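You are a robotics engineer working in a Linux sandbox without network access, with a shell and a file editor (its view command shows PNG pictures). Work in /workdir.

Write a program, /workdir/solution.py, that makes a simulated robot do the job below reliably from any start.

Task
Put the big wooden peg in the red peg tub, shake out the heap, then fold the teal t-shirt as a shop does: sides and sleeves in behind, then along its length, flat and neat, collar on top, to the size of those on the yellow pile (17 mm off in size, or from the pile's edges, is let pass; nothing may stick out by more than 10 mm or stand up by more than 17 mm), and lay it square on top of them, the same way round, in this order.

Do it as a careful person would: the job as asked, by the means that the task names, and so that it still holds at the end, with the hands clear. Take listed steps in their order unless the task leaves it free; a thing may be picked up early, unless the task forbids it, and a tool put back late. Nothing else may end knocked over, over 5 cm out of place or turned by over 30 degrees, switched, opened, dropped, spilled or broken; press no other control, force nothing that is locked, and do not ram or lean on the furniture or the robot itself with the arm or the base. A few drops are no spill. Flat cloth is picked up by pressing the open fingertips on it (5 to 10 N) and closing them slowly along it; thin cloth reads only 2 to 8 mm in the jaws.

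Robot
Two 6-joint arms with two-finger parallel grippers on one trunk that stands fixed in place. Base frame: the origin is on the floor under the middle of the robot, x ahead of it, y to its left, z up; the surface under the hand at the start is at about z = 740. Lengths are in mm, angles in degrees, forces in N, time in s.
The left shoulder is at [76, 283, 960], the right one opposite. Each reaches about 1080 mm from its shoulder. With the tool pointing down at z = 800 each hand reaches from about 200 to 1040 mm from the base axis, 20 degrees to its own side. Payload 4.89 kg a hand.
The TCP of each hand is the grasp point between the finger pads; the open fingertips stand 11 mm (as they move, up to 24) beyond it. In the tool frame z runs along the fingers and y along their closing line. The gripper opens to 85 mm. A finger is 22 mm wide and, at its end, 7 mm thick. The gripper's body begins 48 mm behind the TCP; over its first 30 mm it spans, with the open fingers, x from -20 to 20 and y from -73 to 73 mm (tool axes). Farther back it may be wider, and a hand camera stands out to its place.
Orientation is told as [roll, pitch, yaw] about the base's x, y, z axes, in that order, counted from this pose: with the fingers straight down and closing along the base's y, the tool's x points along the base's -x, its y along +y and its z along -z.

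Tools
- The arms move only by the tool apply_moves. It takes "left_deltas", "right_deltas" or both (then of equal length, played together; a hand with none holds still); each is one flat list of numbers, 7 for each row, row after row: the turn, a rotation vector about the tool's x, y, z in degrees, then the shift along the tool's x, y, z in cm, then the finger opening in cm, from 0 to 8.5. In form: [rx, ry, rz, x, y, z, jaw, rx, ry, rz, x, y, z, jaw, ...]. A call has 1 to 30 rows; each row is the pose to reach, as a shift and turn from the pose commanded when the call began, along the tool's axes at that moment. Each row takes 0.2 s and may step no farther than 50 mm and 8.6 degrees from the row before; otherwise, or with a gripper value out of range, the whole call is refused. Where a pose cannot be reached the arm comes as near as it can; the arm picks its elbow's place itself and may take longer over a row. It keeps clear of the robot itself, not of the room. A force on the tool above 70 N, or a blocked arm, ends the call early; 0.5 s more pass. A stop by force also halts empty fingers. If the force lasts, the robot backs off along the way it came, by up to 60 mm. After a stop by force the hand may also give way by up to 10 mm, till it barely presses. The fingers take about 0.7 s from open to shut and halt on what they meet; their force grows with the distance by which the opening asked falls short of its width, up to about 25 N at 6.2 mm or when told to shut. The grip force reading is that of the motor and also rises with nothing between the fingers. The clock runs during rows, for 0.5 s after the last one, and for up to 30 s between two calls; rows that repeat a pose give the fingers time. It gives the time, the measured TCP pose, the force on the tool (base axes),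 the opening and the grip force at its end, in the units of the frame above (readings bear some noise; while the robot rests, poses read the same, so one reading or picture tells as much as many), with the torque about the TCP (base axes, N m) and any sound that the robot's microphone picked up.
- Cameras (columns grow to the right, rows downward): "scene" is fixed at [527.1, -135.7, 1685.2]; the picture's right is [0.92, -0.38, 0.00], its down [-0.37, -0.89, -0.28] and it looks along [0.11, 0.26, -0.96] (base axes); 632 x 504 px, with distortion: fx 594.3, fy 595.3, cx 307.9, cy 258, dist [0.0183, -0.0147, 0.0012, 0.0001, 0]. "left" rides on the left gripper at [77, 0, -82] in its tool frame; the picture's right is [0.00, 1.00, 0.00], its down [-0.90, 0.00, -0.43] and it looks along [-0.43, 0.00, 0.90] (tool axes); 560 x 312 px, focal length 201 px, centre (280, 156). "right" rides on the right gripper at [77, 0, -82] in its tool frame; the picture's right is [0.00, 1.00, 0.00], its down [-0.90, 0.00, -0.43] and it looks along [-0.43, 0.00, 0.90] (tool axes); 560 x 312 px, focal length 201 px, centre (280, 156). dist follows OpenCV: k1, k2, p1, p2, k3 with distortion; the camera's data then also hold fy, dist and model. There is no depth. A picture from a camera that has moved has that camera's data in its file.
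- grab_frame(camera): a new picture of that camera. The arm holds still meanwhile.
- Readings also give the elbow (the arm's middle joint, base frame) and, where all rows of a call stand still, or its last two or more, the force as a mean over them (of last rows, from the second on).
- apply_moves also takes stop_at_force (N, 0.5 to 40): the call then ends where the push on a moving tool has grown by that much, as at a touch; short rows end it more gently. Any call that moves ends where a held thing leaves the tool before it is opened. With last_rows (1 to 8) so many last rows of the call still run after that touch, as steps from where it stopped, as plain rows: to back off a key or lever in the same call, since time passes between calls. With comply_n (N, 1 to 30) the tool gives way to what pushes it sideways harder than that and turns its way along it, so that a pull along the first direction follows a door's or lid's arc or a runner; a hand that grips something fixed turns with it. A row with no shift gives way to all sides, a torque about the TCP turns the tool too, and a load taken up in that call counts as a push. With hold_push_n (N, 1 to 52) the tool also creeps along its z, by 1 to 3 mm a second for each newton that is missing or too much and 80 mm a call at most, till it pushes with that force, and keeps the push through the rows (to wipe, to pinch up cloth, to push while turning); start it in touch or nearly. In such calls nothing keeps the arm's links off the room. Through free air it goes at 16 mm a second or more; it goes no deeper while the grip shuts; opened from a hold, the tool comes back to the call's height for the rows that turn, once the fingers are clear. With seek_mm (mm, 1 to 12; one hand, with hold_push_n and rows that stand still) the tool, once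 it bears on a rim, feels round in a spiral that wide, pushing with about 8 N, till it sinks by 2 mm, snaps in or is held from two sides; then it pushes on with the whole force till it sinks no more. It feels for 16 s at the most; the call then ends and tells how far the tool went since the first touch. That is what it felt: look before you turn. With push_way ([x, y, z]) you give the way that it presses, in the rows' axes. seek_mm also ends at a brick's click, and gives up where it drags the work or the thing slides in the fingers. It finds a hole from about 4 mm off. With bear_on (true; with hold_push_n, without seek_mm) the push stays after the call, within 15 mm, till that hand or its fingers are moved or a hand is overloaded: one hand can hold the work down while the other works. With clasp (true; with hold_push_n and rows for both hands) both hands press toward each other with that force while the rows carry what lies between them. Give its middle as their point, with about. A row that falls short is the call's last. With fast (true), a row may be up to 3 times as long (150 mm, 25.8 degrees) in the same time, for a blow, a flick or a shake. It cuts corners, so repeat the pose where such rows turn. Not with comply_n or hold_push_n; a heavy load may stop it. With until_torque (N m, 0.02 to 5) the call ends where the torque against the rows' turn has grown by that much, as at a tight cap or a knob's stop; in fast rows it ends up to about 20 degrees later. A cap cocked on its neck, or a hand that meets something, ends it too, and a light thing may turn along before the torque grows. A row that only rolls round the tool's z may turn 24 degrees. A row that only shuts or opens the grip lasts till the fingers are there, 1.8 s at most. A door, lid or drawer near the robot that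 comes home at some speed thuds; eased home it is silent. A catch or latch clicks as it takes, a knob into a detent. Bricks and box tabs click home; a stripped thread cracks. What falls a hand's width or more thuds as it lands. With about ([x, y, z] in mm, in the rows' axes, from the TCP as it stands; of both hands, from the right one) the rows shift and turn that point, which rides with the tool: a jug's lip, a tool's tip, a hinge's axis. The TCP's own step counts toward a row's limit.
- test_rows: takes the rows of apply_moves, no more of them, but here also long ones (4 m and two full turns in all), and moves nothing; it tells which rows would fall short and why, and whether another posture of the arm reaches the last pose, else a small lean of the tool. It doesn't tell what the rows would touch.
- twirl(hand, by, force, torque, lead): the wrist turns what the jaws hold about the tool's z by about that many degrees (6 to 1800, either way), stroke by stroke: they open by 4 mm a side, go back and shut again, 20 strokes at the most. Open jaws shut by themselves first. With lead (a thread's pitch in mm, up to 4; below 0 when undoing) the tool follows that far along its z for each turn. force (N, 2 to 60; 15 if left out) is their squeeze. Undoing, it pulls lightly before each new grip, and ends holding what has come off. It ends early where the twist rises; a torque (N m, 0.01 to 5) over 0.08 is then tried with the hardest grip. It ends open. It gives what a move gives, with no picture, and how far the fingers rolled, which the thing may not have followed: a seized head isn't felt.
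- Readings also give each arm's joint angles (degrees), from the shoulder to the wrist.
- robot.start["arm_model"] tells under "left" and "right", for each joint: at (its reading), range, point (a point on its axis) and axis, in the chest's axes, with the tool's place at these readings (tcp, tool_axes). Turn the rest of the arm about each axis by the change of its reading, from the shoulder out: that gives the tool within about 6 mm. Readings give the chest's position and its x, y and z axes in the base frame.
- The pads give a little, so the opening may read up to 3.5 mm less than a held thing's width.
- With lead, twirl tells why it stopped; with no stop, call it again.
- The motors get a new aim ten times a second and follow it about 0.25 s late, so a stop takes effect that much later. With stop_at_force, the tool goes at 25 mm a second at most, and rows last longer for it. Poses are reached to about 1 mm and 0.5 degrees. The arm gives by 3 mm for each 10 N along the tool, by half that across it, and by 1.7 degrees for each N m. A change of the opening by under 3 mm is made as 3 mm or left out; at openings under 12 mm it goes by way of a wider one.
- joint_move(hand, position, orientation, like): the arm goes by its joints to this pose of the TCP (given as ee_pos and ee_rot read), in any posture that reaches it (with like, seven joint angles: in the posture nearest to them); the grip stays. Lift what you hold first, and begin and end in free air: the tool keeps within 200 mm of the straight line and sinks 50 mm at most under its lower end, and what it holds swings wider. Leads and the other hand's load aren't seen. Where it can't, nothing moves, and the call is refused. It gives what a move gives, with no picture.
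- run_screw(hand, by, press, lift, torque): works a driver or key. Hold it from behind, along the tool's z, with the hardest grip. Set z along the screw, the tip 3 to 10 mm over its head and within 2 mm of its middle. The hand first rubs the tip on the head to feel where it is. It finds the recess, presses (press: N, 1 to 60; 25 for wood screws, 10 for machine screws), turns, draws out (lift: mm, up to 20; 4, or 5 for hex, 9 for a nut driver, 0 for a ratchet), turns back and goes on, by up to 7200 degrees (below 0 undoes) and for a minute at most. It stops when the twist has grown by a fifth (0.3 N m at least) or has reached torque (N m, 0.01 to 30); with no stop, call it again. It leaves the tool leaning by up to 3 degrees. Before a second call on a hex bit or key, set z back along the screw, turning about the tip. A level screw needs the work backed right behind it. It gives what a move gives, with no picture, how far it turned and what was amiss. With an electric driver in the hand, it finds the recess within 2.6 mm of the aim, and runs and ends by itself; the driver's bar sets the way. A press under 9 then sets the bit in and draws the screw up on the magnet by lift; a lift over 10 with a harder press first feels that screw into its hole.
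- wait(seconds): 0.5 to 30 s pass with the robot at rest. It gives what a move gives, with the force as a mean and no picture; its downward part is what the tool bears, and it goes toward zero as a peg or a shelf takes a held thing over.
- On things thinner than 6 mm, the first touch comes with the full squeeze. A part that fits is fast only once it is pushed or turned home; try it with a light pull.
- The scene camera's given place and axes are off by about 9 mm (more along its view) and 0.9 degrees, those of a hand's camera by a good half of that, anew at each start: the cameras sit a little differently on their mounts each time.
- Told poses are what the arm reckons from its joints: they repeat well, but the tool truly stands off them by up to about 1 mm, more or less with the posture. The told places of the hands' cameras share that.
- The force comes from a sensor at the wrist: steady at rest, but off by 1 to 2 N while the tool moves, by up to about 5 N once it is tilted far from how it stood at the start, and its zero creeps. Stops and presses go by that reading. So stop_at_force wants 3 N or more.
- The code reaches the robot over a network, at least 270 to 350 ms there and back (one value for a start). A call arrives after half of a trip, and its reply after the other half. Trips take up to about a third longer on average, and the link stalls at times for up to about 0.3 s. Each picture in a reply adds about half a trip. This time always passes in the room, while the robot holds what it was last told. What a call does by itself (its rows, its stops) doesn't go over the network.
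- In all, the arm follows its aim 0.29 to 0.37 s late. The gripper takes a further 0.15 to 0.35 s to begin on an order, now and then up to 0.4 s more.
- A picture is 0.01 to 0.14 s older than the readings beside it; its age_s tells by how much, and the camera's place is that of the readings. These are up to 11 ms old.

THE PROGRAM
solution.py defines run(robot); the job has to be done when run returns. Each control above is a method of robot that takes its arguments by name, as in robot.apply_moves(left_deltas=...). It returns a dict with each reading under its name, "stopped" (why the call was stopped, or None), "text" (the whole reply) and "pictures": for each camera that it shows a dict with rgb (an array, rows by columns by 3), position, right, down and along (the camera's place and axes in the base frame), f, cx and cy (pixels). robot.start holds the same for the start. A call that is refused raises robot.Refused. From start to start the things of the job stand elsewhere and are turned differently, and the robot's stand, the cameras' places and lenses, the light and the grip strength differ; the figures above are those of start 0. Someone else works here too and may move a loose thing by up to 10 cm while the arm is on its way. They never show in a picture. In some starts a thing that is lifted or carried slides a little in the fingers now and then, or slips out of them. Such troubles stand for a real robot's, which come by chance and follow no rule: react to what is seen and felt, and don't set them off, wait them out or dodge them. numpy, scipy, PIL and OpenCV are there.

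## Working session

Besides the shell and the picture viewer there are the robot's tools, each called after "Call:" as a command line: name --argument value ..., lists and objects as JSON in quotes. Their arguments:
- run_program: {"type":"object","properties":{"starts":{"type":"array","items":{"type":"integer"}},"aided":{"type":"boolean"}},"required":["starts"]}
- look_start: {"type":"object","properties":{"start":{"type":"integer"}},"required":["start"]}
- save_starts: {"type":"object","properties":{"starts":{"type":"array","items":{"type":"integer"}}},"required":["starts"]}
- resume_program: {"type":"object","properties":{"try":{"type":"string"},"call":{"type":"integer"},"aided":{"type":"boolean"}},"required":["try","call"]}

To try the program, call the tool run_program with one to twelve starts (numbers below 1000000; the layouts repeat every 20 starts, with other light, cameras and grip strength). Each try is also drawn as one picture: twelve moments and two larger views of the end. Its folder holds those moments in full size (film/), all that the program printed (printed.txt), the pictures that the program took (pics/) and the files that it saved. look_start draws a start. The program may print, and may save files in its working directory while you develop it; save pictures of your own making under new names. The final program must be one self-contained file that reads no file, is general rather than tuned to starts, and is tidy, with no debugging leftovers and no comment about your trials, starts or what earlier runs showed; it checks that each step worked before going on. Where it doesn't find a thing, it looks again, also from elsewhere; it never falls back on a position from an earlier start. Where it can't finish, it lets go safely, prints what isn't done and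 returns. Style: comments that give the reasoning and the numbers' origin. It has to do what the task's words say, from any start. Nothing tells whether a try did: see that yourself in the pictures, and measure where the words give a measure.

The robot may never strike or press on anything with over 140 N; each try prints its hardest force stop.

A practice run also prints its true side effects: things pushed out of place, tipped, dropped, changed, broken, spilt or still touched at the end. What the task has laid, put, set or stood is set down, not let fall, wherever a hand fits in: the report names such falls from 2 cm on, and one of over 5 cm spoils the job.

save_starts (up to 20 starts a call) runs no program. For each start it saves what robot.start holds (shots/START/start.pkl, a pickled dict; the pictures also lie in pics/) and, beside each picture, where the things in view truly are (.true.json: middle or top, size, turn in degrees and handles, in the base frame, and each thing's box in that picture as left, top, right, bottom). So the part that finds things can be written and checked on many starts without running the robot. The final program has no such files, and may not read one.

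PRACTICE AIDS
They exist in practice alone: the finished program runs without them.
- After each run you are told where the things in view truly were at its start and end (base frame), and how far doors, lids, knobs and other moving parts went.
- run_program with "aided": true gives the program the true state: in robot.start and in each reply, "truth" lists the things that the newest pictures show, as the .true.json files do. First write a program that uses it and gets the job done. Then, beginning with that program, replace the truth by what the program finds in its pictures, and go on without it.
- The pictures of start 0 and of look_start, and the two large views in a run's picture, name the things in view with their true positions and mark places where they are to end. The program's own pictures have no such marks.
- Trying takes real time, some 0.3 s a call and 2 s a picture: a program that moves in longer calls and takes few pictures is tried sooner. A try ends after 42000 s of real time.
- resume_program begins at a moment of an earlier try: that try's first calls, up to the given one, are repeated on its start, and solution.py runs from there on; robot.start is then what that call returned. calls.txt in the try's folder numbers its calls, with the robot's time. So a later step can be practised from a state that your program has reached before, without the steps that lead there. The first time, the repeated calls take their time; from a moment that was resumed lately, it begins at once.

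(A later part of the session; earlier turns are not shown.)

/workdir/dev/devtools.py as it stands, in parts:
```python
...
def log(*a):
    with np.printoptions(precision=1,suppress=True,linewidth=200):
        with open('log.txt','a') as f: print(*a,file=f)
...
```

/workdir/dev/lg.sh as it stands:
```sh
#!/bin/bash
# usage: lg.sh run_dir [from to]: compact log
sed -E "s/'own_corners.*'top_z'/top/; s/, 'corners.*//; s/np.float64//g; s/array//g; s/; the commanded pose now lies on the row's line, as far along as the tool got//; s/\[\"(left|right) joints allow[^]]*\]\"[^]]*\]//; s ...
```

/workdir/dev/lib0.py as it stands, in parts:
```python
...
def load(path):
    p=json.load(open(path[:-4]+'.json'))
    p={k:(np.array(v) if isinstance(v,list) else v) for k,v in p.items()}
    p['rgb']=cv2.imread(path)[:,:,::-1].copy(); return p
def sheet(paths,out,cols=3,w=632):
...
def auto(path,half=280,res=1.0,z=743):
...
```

View /workdir/v/a.png

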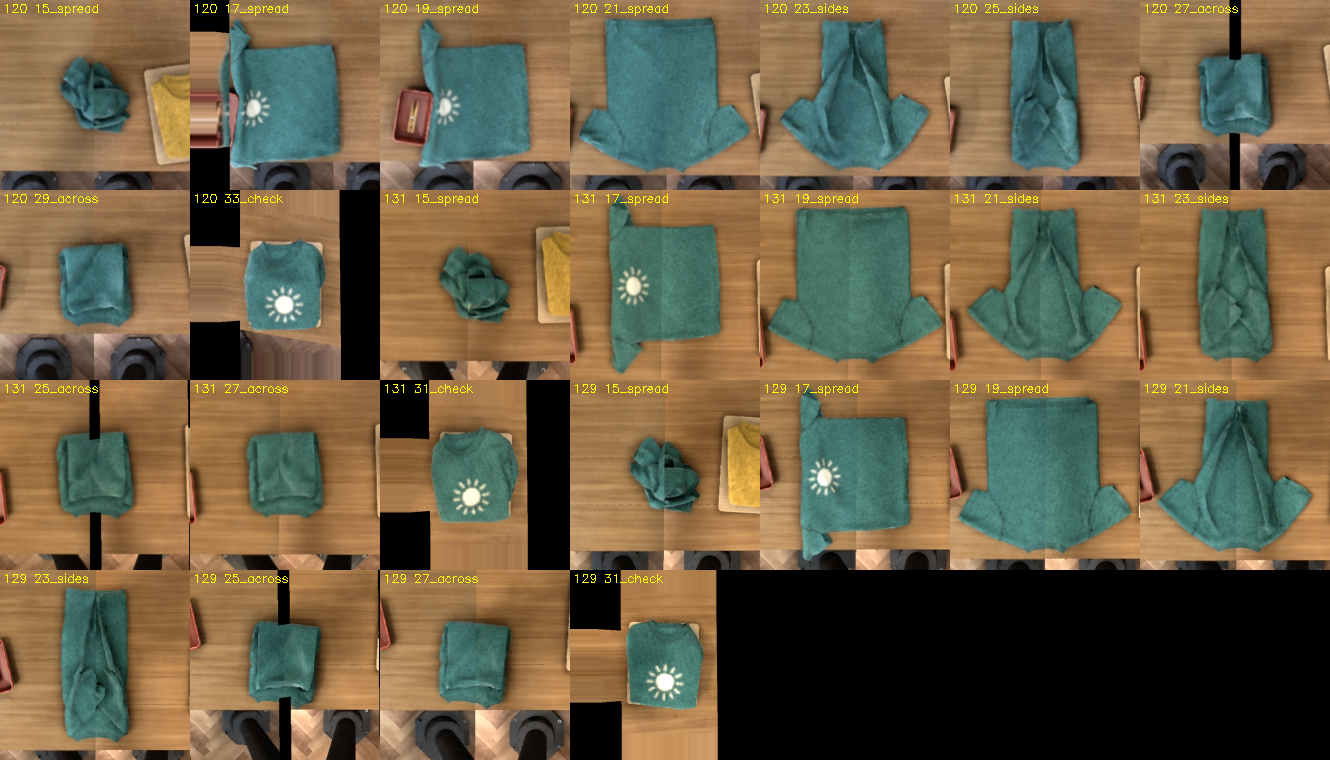

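```bash
cd /workdir; cat dev/known.py dev/lib0.py | cut -c1-900; ls shots | tr '\n' ' '; python3 - <<'E'
import json,glob
for s in range(20):
    for f in sorted(glob.glob(f'shots/{s}/pics/*.true.json')):
        T=json.load(open(f))
        T=T if isinstance(T,list) else T.get('things',T)
        y=[(t['name'],t.get('centre'),t.get('size')) for t in T if 'yellow' in t['name']]
        if y: print(s,y); break
E
```

```text
KNOWN= [[665.9, 354.5, 1057.8], [539.7, 486.6, 1079.7], [485.6, 375.6, 1107.8], [686.8, 386.3, 1014.3], [562.5, 477.6, 1047.4], [512.8, 515.6, 1105.5], [514.0, 487.7, 1029.7], [532.5, 349.8, 1091.4], [517.4, 392.9, 1101.5], [585.6, 515.8, 1076.2], [444.5, 448.3, 1062.3], [617.9, 515.1, 1016.5], [647.3, 317.8, 1110.4], [590.4, 226.3, 1006.7], [486.4, 427.6, 1110.7], [489.9, 272.8, 1074.4], [460.0, 394.5, 1025.6], [602.6, 474.6, 1070.2], [505.0, 379.0, 1031.2], [653.8, 335.3, 1039.0]]

PILE=[[703.0, -410.0, 10.0], [683.0, -363.0, -10.0], [555.0, -330.0, 13.0], [557.0, -484.0, -16.0], [785.0, -275.0, 25.0], [725.0, -249.0, 25.0], [536.0, -334.0, 22.0], [673.0, -409.0, -2.0], [634.0, -281.0, -23.0], [676.0, -263.0, -2.0], [638.0, -216.0, 2.0], [581.0, -279.0, 3.0], [575.0, -373.0, 12.0], [610.0, -442.0, -19.0], [630.0, -255.0, -8.0], [722.0, -347.0, 15.0], [637.0, -271.0, 19.0], [673.0, -226.0, 8.0], [690.0, -202.0, -10.0], [755.0, -327.0, 32.0]]
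import pickle, numpy as np, cv2, json
def proj(pic,P):
    P=np.asarray(P,float); d=P-pic['position']
    x=d@pic['right']; y=d@pic['down']; z=d@pic['along']
    x=x/z;y=y/z
    if 'dist' in pic:
        k1,k2,p1,p2,k3=pic['dist']; r2=x*x+y*y; g=1+k1*r2+k2*r2*r2+k3*r2**3
        x,y=x*g+2*p1*x*y+p2*(r2+2*x*x), y*g+p1*(r2+2*y*y)+2*p2*x*y
    return np.stack([pic['cx']+pic['f']*x, pic['cy']+pic.get('fy',pic['f'])*y],-1), z
def ortho(pic,x0,x1,y0,y1,z,res=1.0):
    xs=np.arange(x1,x0,-res); ys=np.arange(y1,y0,-res)
    X,Y=np.meshgrid(xs,ys,indexing='ij')
    uv,zz=proj(pic,np.stack([X,Y,np.full_like(X,z)],-1))
    uv[zz<=0]=-10
    return cv2.remap(pic['rgb'],uv[...,0].astype(np.float32),uv[...,1].astype(np.float32),cv2.INTER_CUBIC)
def truth(i):
    th={}
    for cam in('scene','left','right'):
        for t in json.load(open(f'shots/{i}/pics/000_{cam}.true.json'))['things']:
            th.setdefault(t['name'],t)
    return th
def start(i): return pickle.load(open(f'shots/{i}/start.pkl','rb'))
import glob, os
def load(path):
    p=json.load(open(path[:-4]+'.json'))
    p={k:(np.array(v) if isinstance(v,list) else v) for k,v in p.items()}
    p['rgb']=cv2.imread(path)[:,:,::-1].copy(); return p
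def sheet(paths,out,cols=3,w=632):
    ims=[]
    for p in paths:
        im=cv2.imread(p) if isinstance(p,str) else p
        im=cv2.resize(im,(w,int(im.shape[0]*w/im.shape[1])),interpolation=cv2.INTER_AREA if im.shape[1]>w else cv2.INTER_CUBIC)
        if isinstance(p,str): cv2.putText(im,p.split('/')[1][-9:]+' '+os.path.basename(p)[:-4],(4,16),0,0.5,(0,255,255),1)
        ims.append(im)
    rows=[]
    for i in range(0,len(ims),cols):
        r=ims[i:i+cols]; H=max(x.shape[0] for x in r)
        r=[np.pad(x,((0,H-x.shape[0]),(0,0),(0,0))) for x in r]+[np.zeros((H,w,3),np.uint8)]*(cols-len(r))
        rows.append(np.hstack(r))
    cv2.imwrite(out,np.vstack(rows))
def pics(run,cam=None):
    return [p for p in sorted(glob.glob(f'{run}/pics/*.png')) if cam is None or p.endswith(cam+'.png')]
def teal(rgb):
    f=rgb.astype(np.float32); return (f[...,1]-f[...,0])/(f[...,1]+f[...,0]+12)>0.08
def auto(path,half=280,res=1.0,z=743):
    p=load(path); o=ortho(p,200,1300,-500,700,z,4)
    n,l,st,ce=cv2.connectedComponentsWithStats(teal(o).astype(np.uint8))
    if n<2: return np.zeros((int(2*half/res),)*2+(3,),np.uint8)
    k=1+np.argmax(st[1:,4]); cy=700-4*(st[k,0]+st[k,2]/2); cx=1300-4*(st[k,1]+st[k,3]/2)
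    im=ortho(p,cx-half,cx+half,cy-half,cy+half,z,res)[:,:,::-1].copy()
    cv2.putText(im,path.split('/')[1].replace('start','')+' '+os.path.basename(path)[:-4]+' (%d,%d)'%(cx,cy),(4,14),0,0.45,(0,255,255),1)
    return im
0 1 10 11 12 13 14 15 16 17 18 19 2 3 4 5 6 7 8 9 0 [('folded yellow t-shirt', [703.0, -410.0, 781.0], [189.0, 229.0, 21.0]), ('folded yellow t-shirt', [699.0, -417.0, 760.0], [189.0, 229.0, 21.0])]
1 [('folded yellow t-shirt', [683.0, -363.0, 781.0], [189.0, 229.0, 21.0]), ('folded yellow t-shirt', [677.0, -368.0, 760.0], [189.0, 229.0, 21.0])]
2 [('folded yellow t-shirt', [555.0, -330.0, 781.0], [189.0, 229.0, 21.0]), ('folded yellow t-shirt', [551.0, -337.0, 760.0], [189.0, 229.0, 21.0])]
3 [('folded yellow t-shirt', [557.0, -484.0, 781.0], [189.0, 229.0, 21.0])]
4 [('folded yellow t-shirt', [785.0, -275.0, 781.0], [189.0, 229.0, 21.0]), ('folded yellow t-shirt', [783.0, -282.0, 760.0], [189.0, 229.0, 21.0])]
5 [('folded yellow t-shirt', [725.0, -249.0, 781.0], [189.0, 229.0, 21.0]), ('folded yellow t-shirt', [722.0, -256.0, 760.0], [189.0, 229.0, 21.0])]
6 [('folded yellow t-shirt', [536.0, -334.0, 781.0], [189.0, 229.0, 21.0]), ('folded yellow t-shirt', [533.0, -342.0, 760.0], [189.0, 229.0, 21.0])]
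7 [('folded yellow t-shirt', [673.0, -409.0, 781.0], [189.0, 229.0, 21.0])]
8 [('folded yellow t-shirt', [634.0, -281.0, 781.0], [189.0, 229.0, 21.0]), ('folded yellow t-shirt', [627.0, -284.0, 760.0], [189.0, 229.0, 21.0])]
9 [('folded yellow t-shirt', [676.0, -263.0, 781.0], [189.0, 229.0, 21.0]), ('folded yellow t-shirt', [670.0, -269.0, 760.0], [189.0, 229.0, 21.0])]
10 [('folded yellow t-shirt', [638.0, -216.0, 781.0], [189.0, 229.0, 21.0]), ('folded yellow t-shirt', [633.0, -222.0, 760.0], [189.0, 229.0, 21.0])]
11 [('folded yellow t-shirt', [581.0, -279.0, 781.0], [189.0, 229.0, 21.0]), ('folded yellow t-shirt', [576.0, -285.0, 760.0], [189.0, 229.0, 21.0])]
12 [('folded yellow t-shirt', [575.0, -373.0, 781.0], [189.0, 229.0, 21.0]), ('folded yellow t-shirt', [571.0, -380.0, 760.0], [189.0, 229.0, 21.0])]
13 [('folded yellow t-shirt', [610.0, -442.0, 781.0], [189.0, 229.0, 21.0]), ('folded yellow t-shirt', [603.0, -446.0, 760.0], [189.0, 229.0, 21.0])]
14 [('folded yellow t-shirt', [630.0, -255.0, 781.0], [189.0, 229.0, 21.0]), ('folded yellow t-shirt', [624.0, -261.0, 760.0], [189.0, 229.0, 21.0])]
15 [('folded yellow t-shirt', [722.0, -347.0, 781.0], [189.0, 229.0, 21.0]), ('folded yellow t-shirt', [718.0, -354.0, 760.0], [189.0, 229.0, 21.0])]
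16 [('folded yellow t-shirt', [637.0, -271.0, 781.0], [189.0, 229.0, 21.0]), ('folded yellow t-shirt', [634.0, -278.0, 760.0], [189.0, 229.0, 21.0])]
17 [('folded yellow t-shirt', [673.0, -226.0, 781.0], [189.0, 229.0, 21.0]), ('folded yellow t-shirt', [669.0, -232.0, 760.0], [189.0, 229.0, 21.0])]
18 [('folded yellow t-shirt', [690.0, -202.0, 781.0], [189.0, 229.0, 21.0]), ('folded yellow t-shirt', [683.0, -207.0, 760.0], [189.0, 229.0, 21.0])]
19 [('folded yellow t-shirt', [755.0, -327.0, 781.0], [189.0, 229.0, 21.0]), ('folded yellow t-shirt', [753.0, -335.0, 760.0], [189.0, 229.0, 21.0])]
```

```bash
cd /workdir; cat runs/013_start120/printed.txt | cut -c1-600; sed -n 1,22p runs/013_start120/calls.txt | cut -c1-220
```

```text
127 [129,128,127] [105,108,110,111,111,105,99] [103,101,101,115,117,114,108] 835.0
1 3.1 s apply_moves
2 3.6 s grab_frame
3 4.1 s grab_frame
4 7.5 s apply_moves
5 7.9 s grab_frame
6 8.4 s grab_frame
7 10.8 s apply_moves
8 11.2 s grab_frame
9 11.7 s grab_frame
10 14.4 s apply_moves
11 14.7 s grab_frame
12 15.2 s grab_frame
13 20.1 s apply_moves
14 23.0 s apply_moves
15 24.7 s apply_moves
16 27.4 s apply_moves
17 31.1 s apply_moves
18 33.0 s apply_moves
19 34.7 s apply_moves
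20 35.0 s grab_frame
21 38.3 s apply_moves
22 38.7 s grab_frame
```

```bash
cd /workdir; for s in 120 131 129; do python3 - <<E
import json,glob
for f in sorted(glob.glob('runs/013_start$s/*_right.json')):
    if 'across' in f or 'check' in f or 'sides' in f:
        t=json.load(open(f))['tee']
        print(f[-22:], {k:v for k,v in t.items() if k not in('name','box','own_corners')} if 'check' in f else {k:t[k] for k in ('size','top_z','corners') if k in t})
E
done; grep -l FINAL runs/013_*/log.txt; which gcc g++ cc clang; python3 -c "import numba" 2>&1 | tail -1
```

```text
20/23_sides_right.json {'top_z': 768.0, 'corners': [[976.0, 65.0, 750.0], [700.0, 185.0, 753.0], [548.0, -94.0, 742.0], [719.0, -239.0, 748.0]]}
20/25_sides_right.json {'top_z': 772.0, 'corners': [[979.0, -102.0, 759.0], [976.0, 65.0, 751.0], [579.0, 61.0, 749.0], [575.0, -125.0, 752.0]]}
0/27_across_right.json {'top_z': 781.0, 'corners': [[783.0, -118.0, 758.0], [768.0, 70.0, 770.0], [582.0, 60.0, 750.0], [579.0, -125.0, 751.0]]}
0/29_across_right.json {'top_z': 781.0, 'corners': [[783.0, -118.0, 758.0], [768.0, 70.0, 770.0], [582.0, 60.0, 750.0], [579.0, -125.0, 751.0]]}
20/33_check_right.json {'centre': [685.0, -415.0, 806.0], 'corners': [[823.0, -477.0, 795.0], [781.0, -300.0, 785.0], [572.0, -344.0, 811.0], [613.0, -519.0, 807.0]], 'top_z': 835.0, 'lies_open': 0.33, 'neck': [811.0, -384.0, 793.0]}
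31/21_sides_right.json {'top_z': 769.0, 'corners': [[871.0, 185.0, 744.0], [577.0, 308.0, 750.0], [436.0, 30.0, 742.0], [603.0, -122.0, 747.0]]}
31/23_sides_right.json {'top_z': 775.0, 'corners': [[877.0, 13.0, 748.0], [871.0, 185.0, 744.0], [466.0, 182.0, 752.0], [470.0, -12.0, 750.0]]}
1/25_across_right.json {'top_z': 783.0, 'corners': [[681.0, 4.0, 768.0], [670.0, 186.0, 754.0], [468.0, 181.0, 754.0], [471.0, -12.0, 750.0]]}
1/27_across_right.json {'top_z': 783.0, 'corners': [[681.0, 4.0, 768.0], [670.0, 186.0, 754.0], [468.0, 181.0, 754.0], [471.0, -12.0, 750.0]]}
31/31_check_right.json {'centre': [562.0, -284.0, 800.0], 'corners': [[681.0, -380.0, 781.0], [656.0, -160.0, 775.0], [450.0, -196.0, 801.0], [469.0, -379.0, 806.0]], 'top_z': 828.0, 'lies_open': 0.38, 'neck': [695.0, -247.0, 792.0]}
29/21_sides_right.json {'top_z': 777.0, 'corners': [[896.0, 209.0, 749.0], [595.0, 342.0, 749.0], [457.0, 61.0, 742.0], [622.0, -92.0, 748.0]]}
29/23_sides_right.json {'top_z': 779.0, 'corners': [[894.0, 39.0, 750.0], [896.0, 207.0, 751.0], [475.0, 198.0, 744.0], [484.0, 29.0, 750.0]]}
9/25_across_right.json {'top_z': 785.0, 'corners': [[679.0, 201.0, 748.0], [475.0, 213.0, 745.0], [454.0, 45.0, 744.0], [668.0, 15.0, 756.0]]}
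9/27_across_right.json {'top_z': 785.0, 'corners': [[679.0, 201.0, 748.0], [475.0, 213.0, 745.0], [454.0, 45.0, 744.0], [668.0, 15.0, 756.0]]}
29/31_check_right.json {'centre': [661.0, -275.0, 806.0], 'corners': [[787.0, -181.0, 795.0], [572.0, -178.0, 809.0], [551.0, -349.0, 810.0], [798.0, -344.0, 778.0]], 'top_z': 831.0, 'lies_open': 0.32, 'neck': [793.0, -292.0, 790.0]}
runs/013_start120/log.txt
runs/013_start124/log.txt
runs/013_start129/log.txt
runs/013_start131/log.txt
ModuleNotFoundError: No module named 'numba'which: no gcc in (/usr/local/sbin:/usr/local/bin:/usr/sbin:/usr/bin:/sbin:/bin)
which: no g++ in (/usr/local/sbin:/usr/local/bin:/usr/sbin:/usr/bin:/sbin:/bin)
which: no cc in (/usr/local/sbin:/usr/local/bin:/usr/sbin:/usr/bin:/sbin:/bin)
which: no clang in (/usr/local/sbin:/usr/local/bin:/usr/sbin:/usr/bin:/sbin:/bin)
```

```bash
cd /workdir; python3 - <<'E'
import sys; sys.path.insert(0,'dev')
from lib0 import *
fs=[]
for s in (120,131,129):
    g=sorted(glob.glob(f'runs/013_start{s}/*_hang_*.png')); fs+=g
ims=[]
for f in fs:
    im=cv2.imread(f)
    if 'scene' in f:
        t=(im[...,1].astype(int)-im[...,2]>12).astype(np.uint8); t=cv2.morphologyEx(t,cv2.MORPH_OPEN,np.ones((5,5)))
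        n,l,st,ce=cv2.connectedComponentsWithStats(t); k=1+np.argmax(st[1:,4]) if n>1 else 0
        im=cv2.getRectSubPix(im,(280,156),tuple(map(float,ce[k])))
    ims.append(im)
sheet(ims,'v/a.png',3,430)
E
```

```text
(no output)
```

View /workdir/v/a.png

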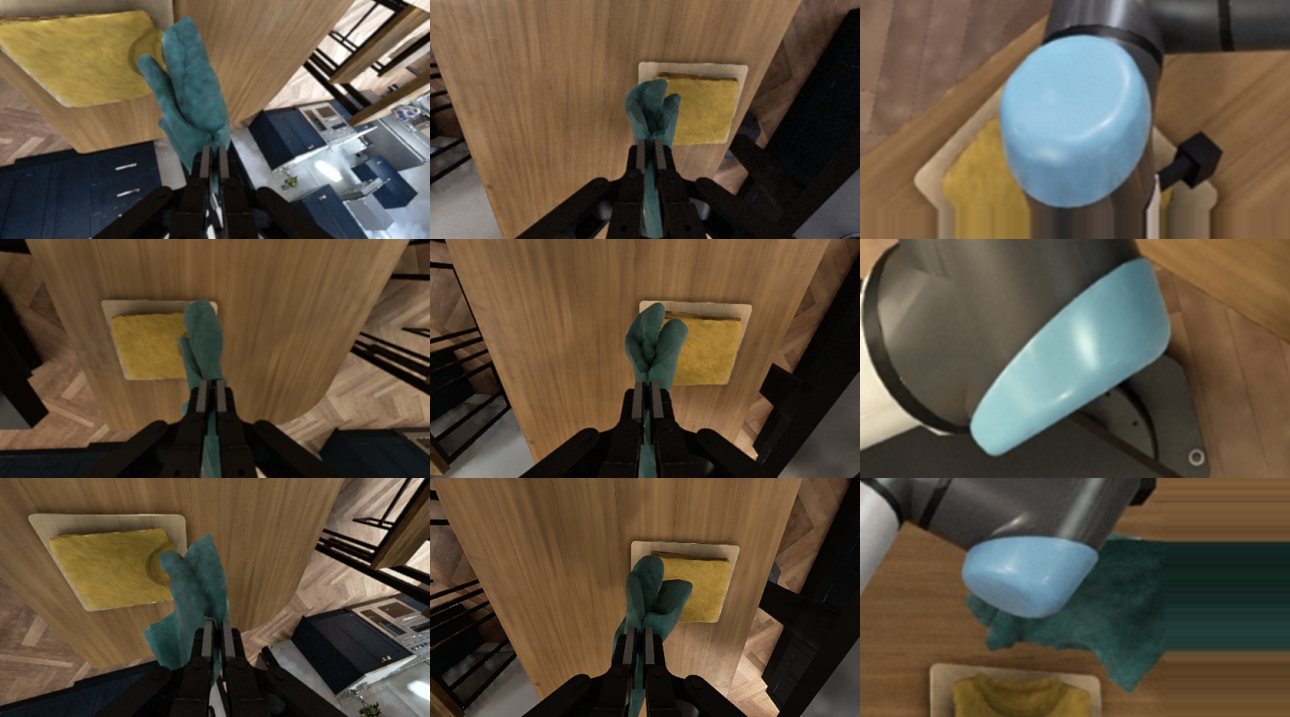

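```bash
cd /workdir; sed -n 95,166p dev/e6.py | cut -c1-260; ls runs/008_start2 | tr '\n' ' '; for d in runs/008_start*; do echo $d $(grep -h -i -E "variant|mode|tuple|^V " $d/log.txt | head -2 | cut -c1-150) $(ls $d | grep -c png); done
```

```text
    X=vec(1,0); S=lambda x,z:span(vec(x,yc),X,w,z,Y)
    xe=fr+12+435-14; b=bearing(-u); m=mid-u*90
    legs=[span(m,-u,w,930,{h:Y[h]+b for h in HANDS})]
    if o0: legs+=[span(m+(vec(fr+60,yc)-m)*k,heading(b*(1-k)),w,1120+60*k,{h:Y[h]+b*(1-k) for h in HANDS}) for k in (0.01,.25,.5,.75)]
    a.move(*legs,S(fr+20,1215)); say(a,'hang')
    a.move(*[S(fr+20,z) for z in (1290,1290,1200,1200,1290,1290,1200,1200)],step=140,turn=24,fast=True)
    a.move(S(fr-50,1200),S(fr-50,880),S(fr+50,800),S(xe-60,775),S(xe,750)); say(a,'laid')
    a.move({h:a.pose[h].but(jaw=30) for h in HANDS})
    a.move({h:within_reach(h,a.pose[h].shifted(35,0,0)) for h in HANDS},step=18)
    t=top(a,fr+230,yc,'3flat')
    H,mid,u,v=frame(t); T=vec(*t['neck'][:2])-u*9; W=184
    S=dict(zip((1,-1),sorted([vec(*p[:2]) for p in t['own_corners'][2:]],key=lambda p:-p[1])))
    def park(h):
        if abs(a.pose[h].tip[1]-yc)<350: a.move({h:Pose(vec(fr+100,yc+SIDE[h]*380,950),0,jaw=30)})
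    for h in ('right','left'):
        s=SIDE[h]; nv=v*s; park(OTHER[h]); tip=S[s]
        if (tip-T)@nv<205: tip=T+u*108+nv*228; log('sleeve folded')
        nn=unit(0.75*nv+0.66*u) if sv==1 else nv
        hold=[tip-nv*20+u*6,tip+u*27-nv*24-nn*15,tip+u*24-nv*42][sv]
        pinch(a,grips({h:(hold,nn,(32,30,40)[sv])},{h:0}))
        dd=(hold-T)@nv-W/2
        arc(a,{h:hold-nv*(2*dd-8)},0.7,{h:nv*30},TZ+(16 if h=='right' else 20),dyaw=(s*83 if sv==1 else 0))
        release(a,[h],-nv)
    t=top(a,fr+230,yc,'4half')
    H=frame(t)[0]; T=vec(*t['neck'][:2])-u*9
    for h,P in zip(HANDS,H):
        s=SIDE[h]; nv=v*s
        if (P-T)@nv<105: log('flipped'); continue
        park(OTHER[h]); hold=P-nv*20-u*16
        pinch(a,grips({h:(hold,nv,34)},{h:0}))
        arc(a,{h:hold+nv*(66-(hold-T)@nv)},0.8,{h:nv*30},TZ+14)
        release(a,[h],-nv,wipe=20)
    t=top(a,fr+230,yc,'5sides')
    H=frame(t)[0]; sh=(((H[0]+H[1])/2)-T)@u
    a.move({h:Pose(vec(fr+280,yc+SIDE[h]*150,880),-SIDE[h]*90,jaw=30) for h in HANDS})
    G=grips({h:(T+u*(sh-24)+v*SIDE[h]*68,u,36) for h in HANDS},{h:-SIDE[h]*90 for h in HANDS},turns=(0,10,-10,20,-20,30,-30))
    pinch(a,G)
    end=(52 if tv=='collar' else 57)+435-sh
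    arc(a,{h:T+u*end+v*SIDE[h]*72 for h in HANDS},0.7,{h:u*(25,0)[rv]-v*SIDE[h]*10 for h in HANDS},TZ+(30,36)[rv],step=30)
    release(a,HANDS,-u,wipe=(30,15)[rv],jaw=30)
    t=top(a,fr+130,yc,'6packet',1020)
    pile=[PILE[n]]; pc=vec(*pile[0][:2]); pu=heading(pile[0][2]); pv=left_of(pu); PZ=791
    T=vec(*t['neck'][:2])-u*9
    cs=[vec(*p[:2])-T for p in t['corners']]; Lp=np.mean(sorted(p@u for p in cs)[2:]); vs=sorted(p@v for p in cs); v0=np.mean(vs); Wp=np.mean(vs[2:])-np.mean(vs[:2]); log('packet',Lp,Wp,v0)
    near={h:-SIDE[h]*90 for h in HANDS}; dy=bearing(pu)-bearing(u)
    a.move({h:Pose(vec(fr+130,yc+SIDE[h]*150,880),-SIDE[h]*90,jaw=40) for h in HANDS})
    if tv=='collar': G=grips({h:(T+u*56+v*(v0+SIDE[h]*(Wp/2-22)),-u,50) for h in HANDS},near); grip=56
    else:
        g=(24,36)[tv=='fold2']
        G=grips({h:(T+u*(Lp-g)+v*(v0+SIDE[h]*(Wp/2-20)),u,g+16) for h in HANDS},near)
    pinch(a,G); snap(a,'7grip',('right',))
    w=np.linalg.norm(a.pose['left'].tip-a.pose['right'].tip)/2+3; m=(a.pose['left'].tip+a.pose['right'].tip)[:2]/2
    Y={h:a.pose[h].yaw for h in HANDS}; L={h:a.pose[h].lean for h in HANDS}
    Y2={h:Y[h]+dy for h in HANDS}; L2=lambda l:{h:-pv*SIDE[h]*np.linalg.norm(L[h])+pu*l for h in HANDS}
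    P=lambda s,z,l=0:span(pc+pu*s,pu,w,PZ+z,Y2,L2(l))
    if tv=='collar':
        Lh=Lp-grip
        a.move(span(m+u*40,u,w,TZ+90,Y,L),span(m+u*120,u,w,TZ+Lh+10,Y,L),span(m+u*130,u,w,PZ+Lh+45,Y,L),P(-125,Lh+45),step=28); say(a,'over'); snap(a,'8hang',('scene',))
        a.move(P(-125,Lh-5),P(-40,Lh-70,-10),P(114-grip-20,35,-25),P(114-grip+2,20,-30),step=20); say(a,'on pile')
        release(a,HANDS,pu,wipe=40,jaw=36,dz=6)
    else:
        Lh=Lp-g
        a.move(span(m-u*40,u,w,TZ+90,Y,L),span(m-u*140,u,w,TZ+Lh+10,Y,L),span(m-u*150,u,w,PZ+Lh+40,Y,L),P(112,Lh+40),step=28); say(a,'over'); snap(a,'8hang',('scene',))
        a.move(P(112,Lh+5),P(20,Lh-85,10),P(-114+g+22,40,30),P(-114+g,18,35),step=20); say(a,'on pile')
        release(a,HANDS,-pu,wipe=25,jaw=36,dz=6)
    a.move({'left':Pose(at(pc+[-30,330],950),-90,vec(0,-20))},{'right':within_reach('right',Pose(at(pc-[40,0],1040),0,vec(-10,0))),'left':Pose(at(pc+[0,230],815),-90,vec(0,-45))})
    t=snap(a,'9end',('right','left')); z1=t['top_z']
    rows=[Pose(at(pc-pu*92+pv*k,PZ+z),wrist_yaw('right',bearing(pu)-90,90),jaw=0) for k in (60,0,-60) for z in (60,9,9,60)]
    a.move({'left':Pose(at(pc+[0,330],900),-90,vec(0,-45))},*[{'right':r} for r in rows])
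    a.move({'right':within_reach('right',Pose(at(pc-[40,0],1040),0,vec(-10,0))),'left':Pose(at(pc+[0,230],815),-90,vec(0,-45))})
    t=snap(a,'9pat',('right','left'))
    print(n,V,z1,t['top_z'])
1pass1_left.json 1pass1_left.png 3flat_left.json 3flat_left.png 4half_left.json 4half_left.png 5sides_left.json 5sides_left.png 6packet_left.json 6packet_left.png 7grip_right.json 7grip_right.png 8hang_scene.json 8hang_scene.png 9end_left.json 9end_left.png 9end_right.json 9end_right.png 9pat_left.json 9pat_left.png 9pat_right.json 9pat_right.png calls.txt film.png log.txt printed.txt solution.py runs/008_start1 12
runs/008_start10 12
runs/008_start11 12
runs/008_start13 12
runs/008_start14 12
runs/008_start16 12
runs/008_start18 12
runs/008_start19 12
runs/008_start2 12
runs/008_start6 12
runs/008_start8 12
runs/008_start9 12
```

```bash
cd /workdir; cat runs/008_start*/printed.txt | grep -E "^[0-9]+ \(" ; python3 - <<'E'
import sys,re; sys.path.insert(0,'dev')
from lib0 import *
ims=[]
for d in sorted(glob.glob('runs/008_start*')):
    t=open(d+'/printed.txt').read()
    if 'collar' in t:
        print(d); os.system(f"grep -E 'over|on pile|packet' {d}/log.txt | cut -c1-250")
        ims+=[auto(d+'/6packet_left.png',170,1,760),auto(d+'/9end_right.png',250,1.47,800)]
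        ims+=[cv2.imread(d+'/7grip_right.png')[:,110:450]]
sheet(ims,'v/a.png',6,230)
E
```

```text
1 (2, 1, 'fold') 808.0 807.0
10 (2, 0, 'collar') 801.0 801.0
11 (2, 1, 'collar') 844.0 844.0
13 (0, 1, 'fold') 820.0 820.0
14 (1, 0, 'fold2') 816.0 814.0
16 (1, 0, 'fold') 828.0 827.0
18 (1, 1, 'fold2') 821.0 818.0
19 (0, 0, 'collar') 834.0 833.0
2 (0, 0, 'fold') 818.0 818.0
6 (1, 1, 'collar') 854.0 851.0
8 (2, 0, 'fold2') 823.0 820.0
9 (0, 1, 'collar') 845.0 837.0
6packet {'own_corners': [[470.0, 206.0, 763.0], [471.0, 18.0, 753.0], [553.0, 8.0, 753.0], [554.0, 99.0, 763.0]], 'neck': [453.0, 96.0, 742.0], 'top_z': 784.0, 'lies_open': 0.38, 'corners': [[679.0, -23.0, 750.0], [648.0, 231.0, 750.0], [467.0, 218.0
packet 219.28464215143714 266.0259108999487 -15.243435424240474
over t 152.5 w2529 | l [507.0, -107.0, 998.0] y-88 l[0.0, 0.0] F[-0.7, 0.5, -0.7] gap 2.9 g5.6 | r [517.0, -333.0, 999.0] y92 l[0.0, 0.0] F[0.0, 0.7, 0.1] gap 0.0 g32.1 clr 134
on pile t 158.3 w2686 | l [694.0, -100.0, 811.0] y-88 l[-25.0, -5.0] F[-1.9, 0.8, 0.7] gap 2.9 g5.9 | r [702.0, -330.0, 810.0] y92 l[-30.0, -1.0] F[0.7, -0.6, 0.8] gap 0.0 g32.4 clr 148
6packet {'own_corners': [[364.0, 151.0, 763.0], [401.0, 38.0, 787.0], [446.0, 109.0, 756.0], [436.0, 94.0, 767.0]], 'neck': [341.0, 85.0, 742.0], 'top_z': 808.0, 'lies_open': 0.28, 'corners': [[545.0, -3.0, 759.0], [545.0, 181.0, 757.0], [361.0, 176.
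packet 213.03812054759078 164.20037870066506 9.55794293963999
over t 144.9 w3036 | l [453.0, -222.0, 994.0] y-87 l[1.0, -16.0] F[-1.0, 0.2, 0.2] gap 2.9 g24.4 | r [459.0, -349.0, 992.0] y93 l[-1.0, 16.0] F[-0.3, -0.3, -0.1] gap 3.1 g6.0 clr 103
on pile t 150.0 w3190 | l [637.0, -213.0, 811.0] y-87 l[-29.0, -18.0] F[-2.3, -1.0, 1.3] gap 2.9 g24.1 | r [644.0, -338.0, 811.0] y93 l[-31.0, 14.0] F[-1.2, -0.9, 1.0] gap 3.1 g5.6 clr 101
6packet {'own_corners': [[557.0, 126.0, 747.0], [763.0, 82.0, 754.0], [659.0, -79.0, 753.0], [670.0, -8.0, 753.0]], 'neck': [546.0, 5.0, 742.0], 'top_z': 786.0, 'lies_open': 0.41, 'corners': [[774.0, -104.0, 752.0], [739.0, 137.0, 762.0], [553.0, 135
packet 219.5109504212242 268.2334270957442 -14.681064657215991
over t 148.5 w2607 | l [589.0, -295.0, 999.0] y-58 l[4.0, -5.0] F[0.6, 0.1, 0.1] gap 2.3 g11.8 | r [709.0, -491.0, 998.0] y122 l[0.0, 0.0] F[0.2, 0.8, 0.0] gap 2.0 g30.7 clr 94
on pile t 153.3 w2773 | l [745.0, -198.0, 811.0] y-58 l[-16.0, -25.0] F[1.6, 1.0, -0.4] gap 2.3 g11.2 | r [867.0, -392.0, 811.0] y122 l[-19.0, -16.0] F[0.2, -1.7, 0.0] gap 2.0 g30.5 clr 141
6packet {'own_corners': [[401.0, 139.0, 775.0], [393.0, 16.0, 776.0], [429.0, 117.0, 745.0], [442.0, 198.0, 768.0]], 'neck': [354.0, 97.0, 742.0], 'top_z': 796.0, 'lies_open': 0.35, 'corners': [[561.0, -1.0, 750.0], [541.0, 231.0, 765.0], [414.0, 257
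packet 206.06208722452538 239.94576104393187 26.591863675385405
over t 157.2 w2965 | l [382.0, -288.0, 986.0] y-68 l[0.0, 0.0] F[-0.2, 0.5, -0.2] gap 0.0 g32.2 | r [458.0, -474.0, 986.0] y112 l[0.0, 0.0] F[0.7, 0.7, -0.4] gap 4.4 g39.5 clr 46
on pile t 161.7 w3121 | l [554.0, -218.0, 812.0] y-68 l[-28.0, -11.0] F[0.2, 1.5, -0.2] gap 0.0 g32.4 | r [629.0, -404.0, 811.0] y112 l[-28.0, -11.0] F[-0.2, -0.3, 0.7] gap 4.4 g40.0 clr 92
6packet {'own_corners': [[457.0, 200.0, 747.0], [454.0, 43.0, 755.0], [522.0, -56.0, 747.0], [536.0, 227.0, 755.0]], 'neck': [453.0, 109.0, 742.0], 'top_z': 785.0, 'lies_open': 0.43, 'corners': [[657.0, 259.0, 759.0], [514.0, 277.0, 761.0], [498.0, -
packet 203.59473244152557 300.05489361633664 6.09048059637778
over t 170.7 w2825 | l [555.0, -128.0, 983.0] y-92 l[0.0, 0.0] F[0.1, -0.2, -0.5] gap 0.0 g25.8 | r [548.0, -390.0, 982.0] y88 l[0.0, 0.0] F[0.5, 0.5, -0.5] gap 2.5 g5.5 clr 168
on pile t 176.3 w2984 | l [741.0, -134.0, 813.0] y-92 l[-16.0, -10.0] F[0.0, 0.7, -0.5] gap 0.0 g25.9 | r [730.0, -395.0, 809.0] y88 l[-30.0, 1.0] F[-0.2, 1.5, 0.8] gap 2.5 g5.6 clr -1000
runs/008_start10
runs/008_start11
runs/008_start19
runs/008_start6
runs/008_start9
```

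View /workdir/v/a.png

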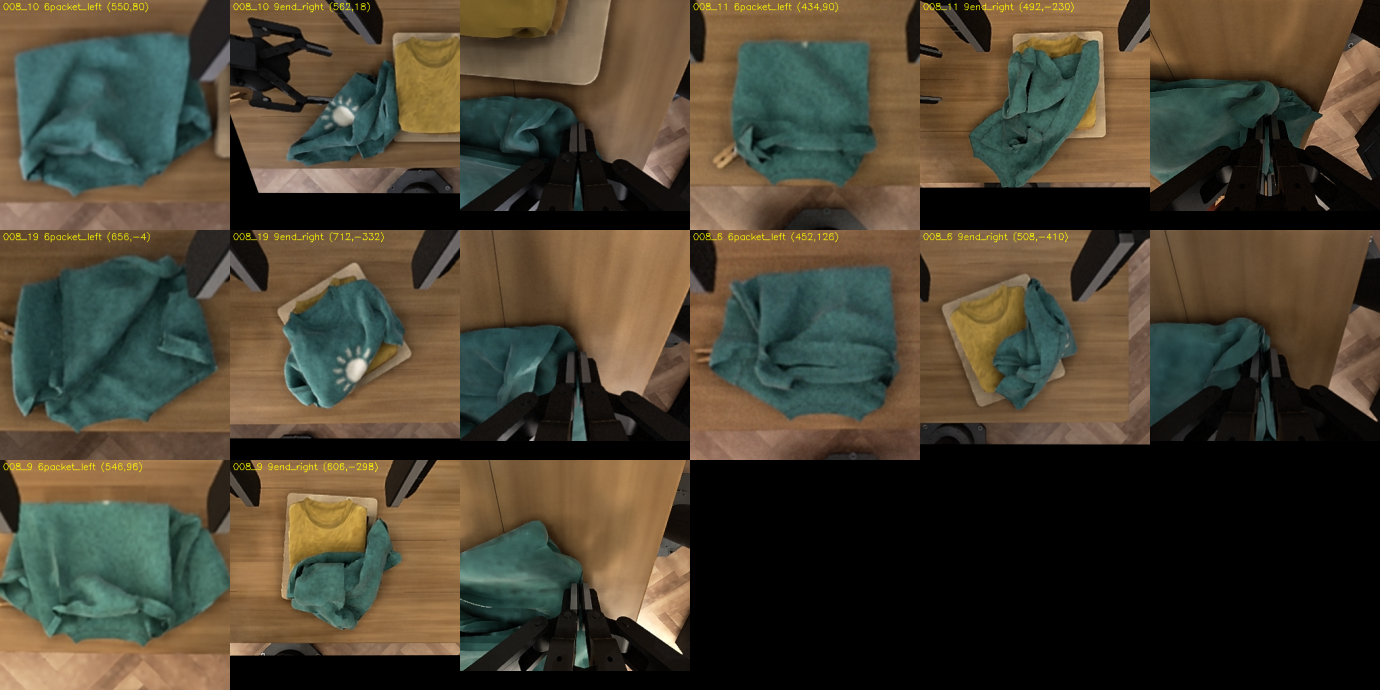

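```bash
cd /workdir; python3 dev/maps.py 013 121,122,124,125,126,130 "spread|sides" 165 280 8; for s in 121 122 124 125 126 130; do echo $s; grep -E "flat\?|profile|MISHAP|FINAL" runs/013_start$s/log.txt | cut -c1-200; done
```

```text
121
MISHAP the hands cannot get at the cloth
MISHAP the hands cannot get at the cloth
MISHAP the hands cannot get at the cloth
122
flat? 436 [[156.0, 156.0, 156.0, 154.0, 154.0, 153.0, 153.0], [154.0, 155.0, 155.0, 157.0, 156.0, 158.0, 156.0]] [196. 193.] 3.4 1.5
profile [414.7  60.2] 3.4 ends [430, 431, 425] [121, 141, 156, 180, 180, 148, 93, 75, 75, 74, 74, 72, 73] [137, 158, 171, 163, 130, 103, 93, 92, 92, 92, 91, 90, 89]
profile [413.   59.4] 3.4 ends [431, 438, 428] [87, 87, 86, 82, 78, 79, 78, 77, 77, 77, 75, 74, 74, 72] [90, 94, 94, 95, 95, 94, 94, 93, 91, 91, 91, 90, 88, 86]
MISHAP the hands cannot get at the cloth
124
flat? 436 [[156.0, 155.0, 154.0, 153.0, 154.0, 153.0, 152.0], [162.0, 161.0, 161.0, 159.0, 158.0, 156.0, 154.0]] [213. 224.] 2.0 1.4
profile [551.1  82. ] 2.0 ends [430, 425, 425] [137, 169, 194, 193, 183, 159, 114, 97, 91, 89, 89, 88, 87] [148, 175, 200, 216, 215, 181, 108, 107, 106, 104, 101, 99, 95]
profile [549.8  82.2] 2.0 ends [433, 427, 428] [98, 101, 102, 101, 103, 103, 100, 98, 95, 90, 89, 88, 86] [85, 90, 98, 103, 108, 109, 109, 108, 107, 105, 102, 98, 95]
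profile [552.9  81.2] 2.0 ends [223, 226, 222] [104, 106, 108, 108, 111, 111] [91, 95, 100, 105, 109, 109]
FINAL {'far': 120, 'near': [123, 124, 125], 'left': [107, 111, 116, 118, 118, 116, 108], 'right': [109, 108, 111, 113, 116, 116, 113], 'top': 827.0}
125
MISHAP the hands cannot get at the cloth
MISHAP the hands cannot get at the cloth
126
flat? 441 [[160.0, 161.0, 161.0, 161.0, 161.0, 160.0, 159.0], [155.0, 155.0, 156.0, 155.0, 156.0, 156.0, 156.0]] [205. 195.] 2.0 1.6
profile [342.6  50.1] 2.0 ends [436, 436, 435] [125, 157, 185, 186, 174, 149, 107, 90, 87, 87, 87, 86, 85, 82] [178, 198, 193, 187, 187, 159, 159, 160, 160, 160, 160, 159, 159, 159]
profile [342.5  47.9] 2.0 ends [434, 434, 437] [127, 159, 186, 188, 176, 150, 110, 94, 90, 91, 91, 91, 91] [140, 167, 181, 173, 144, 137, 95, 93, 90, 88, 86, 85, 84]
profile [345.   46.3] 2.0 ends [431, 431, 435] [130, 166, 185, 186, 175, 149, 111, 94, 92, 93, 93, 93, 93] [89, 95, 95, 104, 106, 94, 94, 92, 91, 87, 85, 83, 81]
profile [344.2  46.9] 2.0 ends [431, 431, 436] [128, 159, 178, 181, 172, 147, 109, 93, 92, 92, 93, 93, 92] [89, 95, 96, 104, 107, 95, 95, 93, 91, 89, 86, 84, 82]
profile [343.8  45.6] 2.0 ends [432, 433, 437] [129, 159, 174, 190, 194, 146, 110, 94, 93, 93, 93, 94, 93] [88, 93, 95, 103, 105, 94, 93, 93, 91, 87, 84, 83, 81]
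MISHAP the sides do not stay folded
130
MISHAP the hands cannot get at the cloth
MISHAP the hands cannot get at the cloth
```

View /workdir/v/a.png

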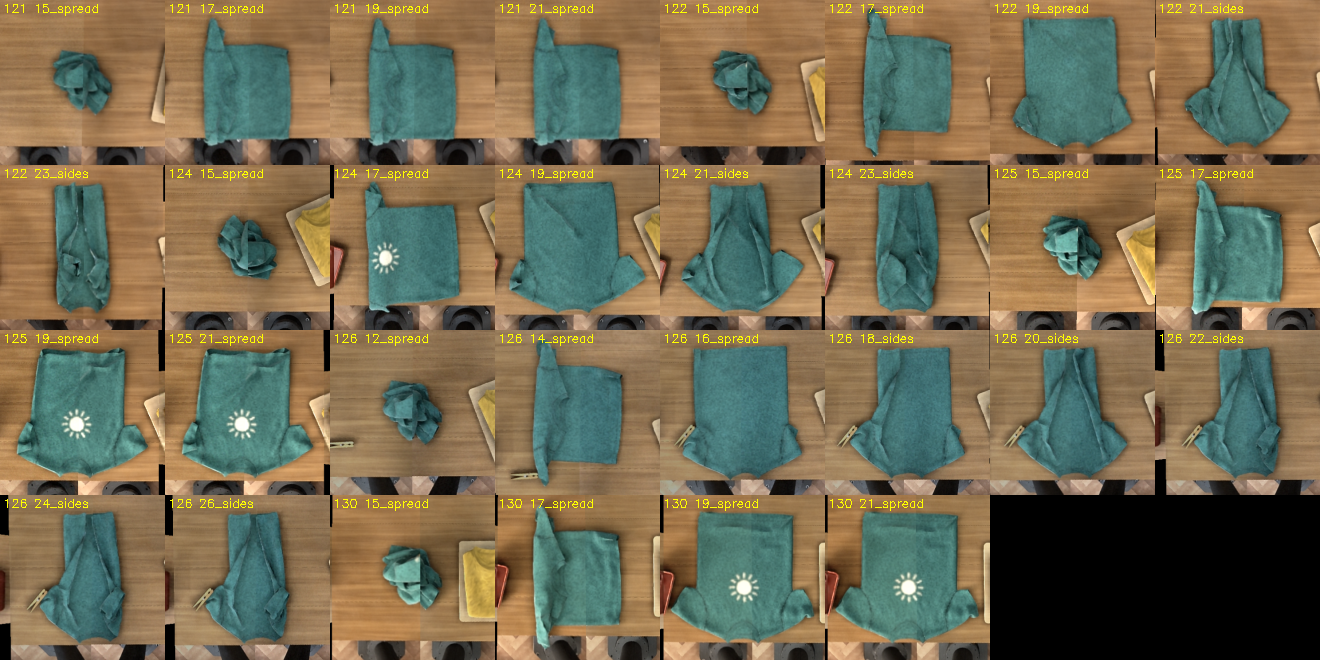

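```bash
cd /workdir; sed -n 296,304p dev/job.py; W=215 dev/lg.sh runs/013_start131 30 66 | grep -v "^look"
```

```text
                rows[hand] = [pose.but(tip=pose.tip - at(outward * (pose.jaw - max(jaw, 4)) / 2, 0), jaw=jaw) for jaw in jaws]
            self.arms.play(rows, hold_push_n=7)
            say(self, "pinched")  # DEV
            if all(CLOTH_IN_JAWS < self.arms.gap(hand) < 16 for hand in plan):
                return True
        self.let_go(plan, vec(0, 0))
        return False

    def carry(self, *legs, **options):
flat? 434 [[157,158,157,156,156,155,154],[163,163,163,163,164,164,163]] [229. 239.] 1.5 1.4
== sides 135.0
    pinched t 142.3 w1224 | l [519,489,971] y-90 l[0,0] F[-0.6,-0.1,0.3] gap 85.3 | r [788,-51,740] y2 l[0,0] F[-0.2,-3.3,8.2] gap 2 clr 418
fold in right 350 146 26
    carried t 144.7 w1275 | l [519,489,971] y-90 l[0,0] F[0.1,-0.2,-0.1] gap 85.3 | r [782,74,754] y2 l[8,-25] F[-0.3,-2.6,-1] gap 2 clr 269
    pinched t 154.7 w1369 | l [780,239,740] y2 l[0,0] F[-0.5,2.7,8.6] gap 2 | r [522,-313,968] y2 l[0,0] F[-0.1,-0.1,-0.1] gap 84.7 clr 454
fold in left 350 137 35
    carried t 157.1 w1414 | l [782,132,754] y2 l[-1,30] F[0.5,-1.1,1.3] gap 2 | r [522,-313,968] y2 l[0,0] F[-0.2,-0.1,-0.4] gap 84.7 clr 280
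profile [443.9  86.1] 1.5 ends [432,424,425] [141,173,202,222,221,191,112,99,98,97,96,92,88] [141,165,190,210,210,178,93,91,92,91,90,89,87]
== sides 165.0
== sides 165.0
== sides 165.0
    pinched t 172.5 w1533 | l [518,486,971] y-90 l[0,0] F[0.1,0.3,0.8] gap 85.3 | r [598,-103,740] y2 l[0,0] F[-0.2,-2.6,7] gap 2 clr 414
fold in right 148 192 0
    carried t 175.5 w1589 | l [518,486,971] y-90 l[0,0] F[-0.1,0.1,0.8] gap 85.3 | r [589,89,758] y2 l[1,-30] F[0,-2.1,-1] gap 2 clr 161
    pinched t 185.6 w1670 | l [584,297,740] y2 l[0,0] F[0.8,2.4,8] gap 2 | r [522,-314,970] y2 l[0,0] F[-0.4,0,-0.2] gap 85.3 clr 456
fold in left 145 204 -12
    carried t 188.8 w1730 | l [589,77,758] y2 l[-1,30] F[1.2,-1.4,1] gap 2 | r [522,-314,970] y2 l[0,0] F[0.1,-0.5,-0.2] gap 85.3 clr 155
profile [443.9  87.2] 1.5 ends [430,425,425] [99,100,101,100,103,105,104,101,98,97,96,93,88] [102,101,98,96,94,92,93,93,93,93,93,91,88]
== sides 196.8
== sides 196.8
== across 196.8
    pinched t 203.2 w1850 | l [854,158,743] y-88 l[0,-8] F[2.1,0.7,6.7] gap 2.9 | r [850,40,743] y92 l[0,8] F[2.3,-0.2,7.3] gap 2.9 clr 63
    carried t 207.7 w1951 | l [513,149,770] y-88 l[40,-13] F[2.1,-2.1,-0.4] gap 2.3 | r [524,28,767] y92 l[40,15] F[-0.6,-2.7,1.2] gap 2.3 clr 86
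profile [445.2  87.9] 1.5 ends [234,237,238] [99,101,102,102,106,106,100] [104,104,103,101,98,95,94]
== pile 218.2
    pinched t 225.5 w2162 | l [654,180,745] y-88 l[0,0] F[1.4,-0.4,6.5] gap 5.2 | r [664,19,748] y92 l[0,0] F[1.7,0.4,5.9] gap 4.1 clr 71
    carried t 232.1 w2269 | l [686,-190,1037] y-87 l[4,-4] F[-0.5,-0.1,0.4] gap 5.2 | r [699,-354,1037] y93 l[0,0] F[-0.2,-0.1,-0.4] gap 3.5 clr 85
    carried t 238.6 w2389 | l [462,-200,799] y-87 l[35,-4] F[3,-3.1,2.3] gap 5.2 | r [478,-365,798] y93 l[16,1] F[2.4,-0.7,6.2] gap 4.1 clr 69
== check 243.8
FINAL {'far': 134,'near': [134,133,134],'left': [102,109,114,117,117,114,109],'right': [102,112,123,127,127,121,111],'top': 828.0}
```

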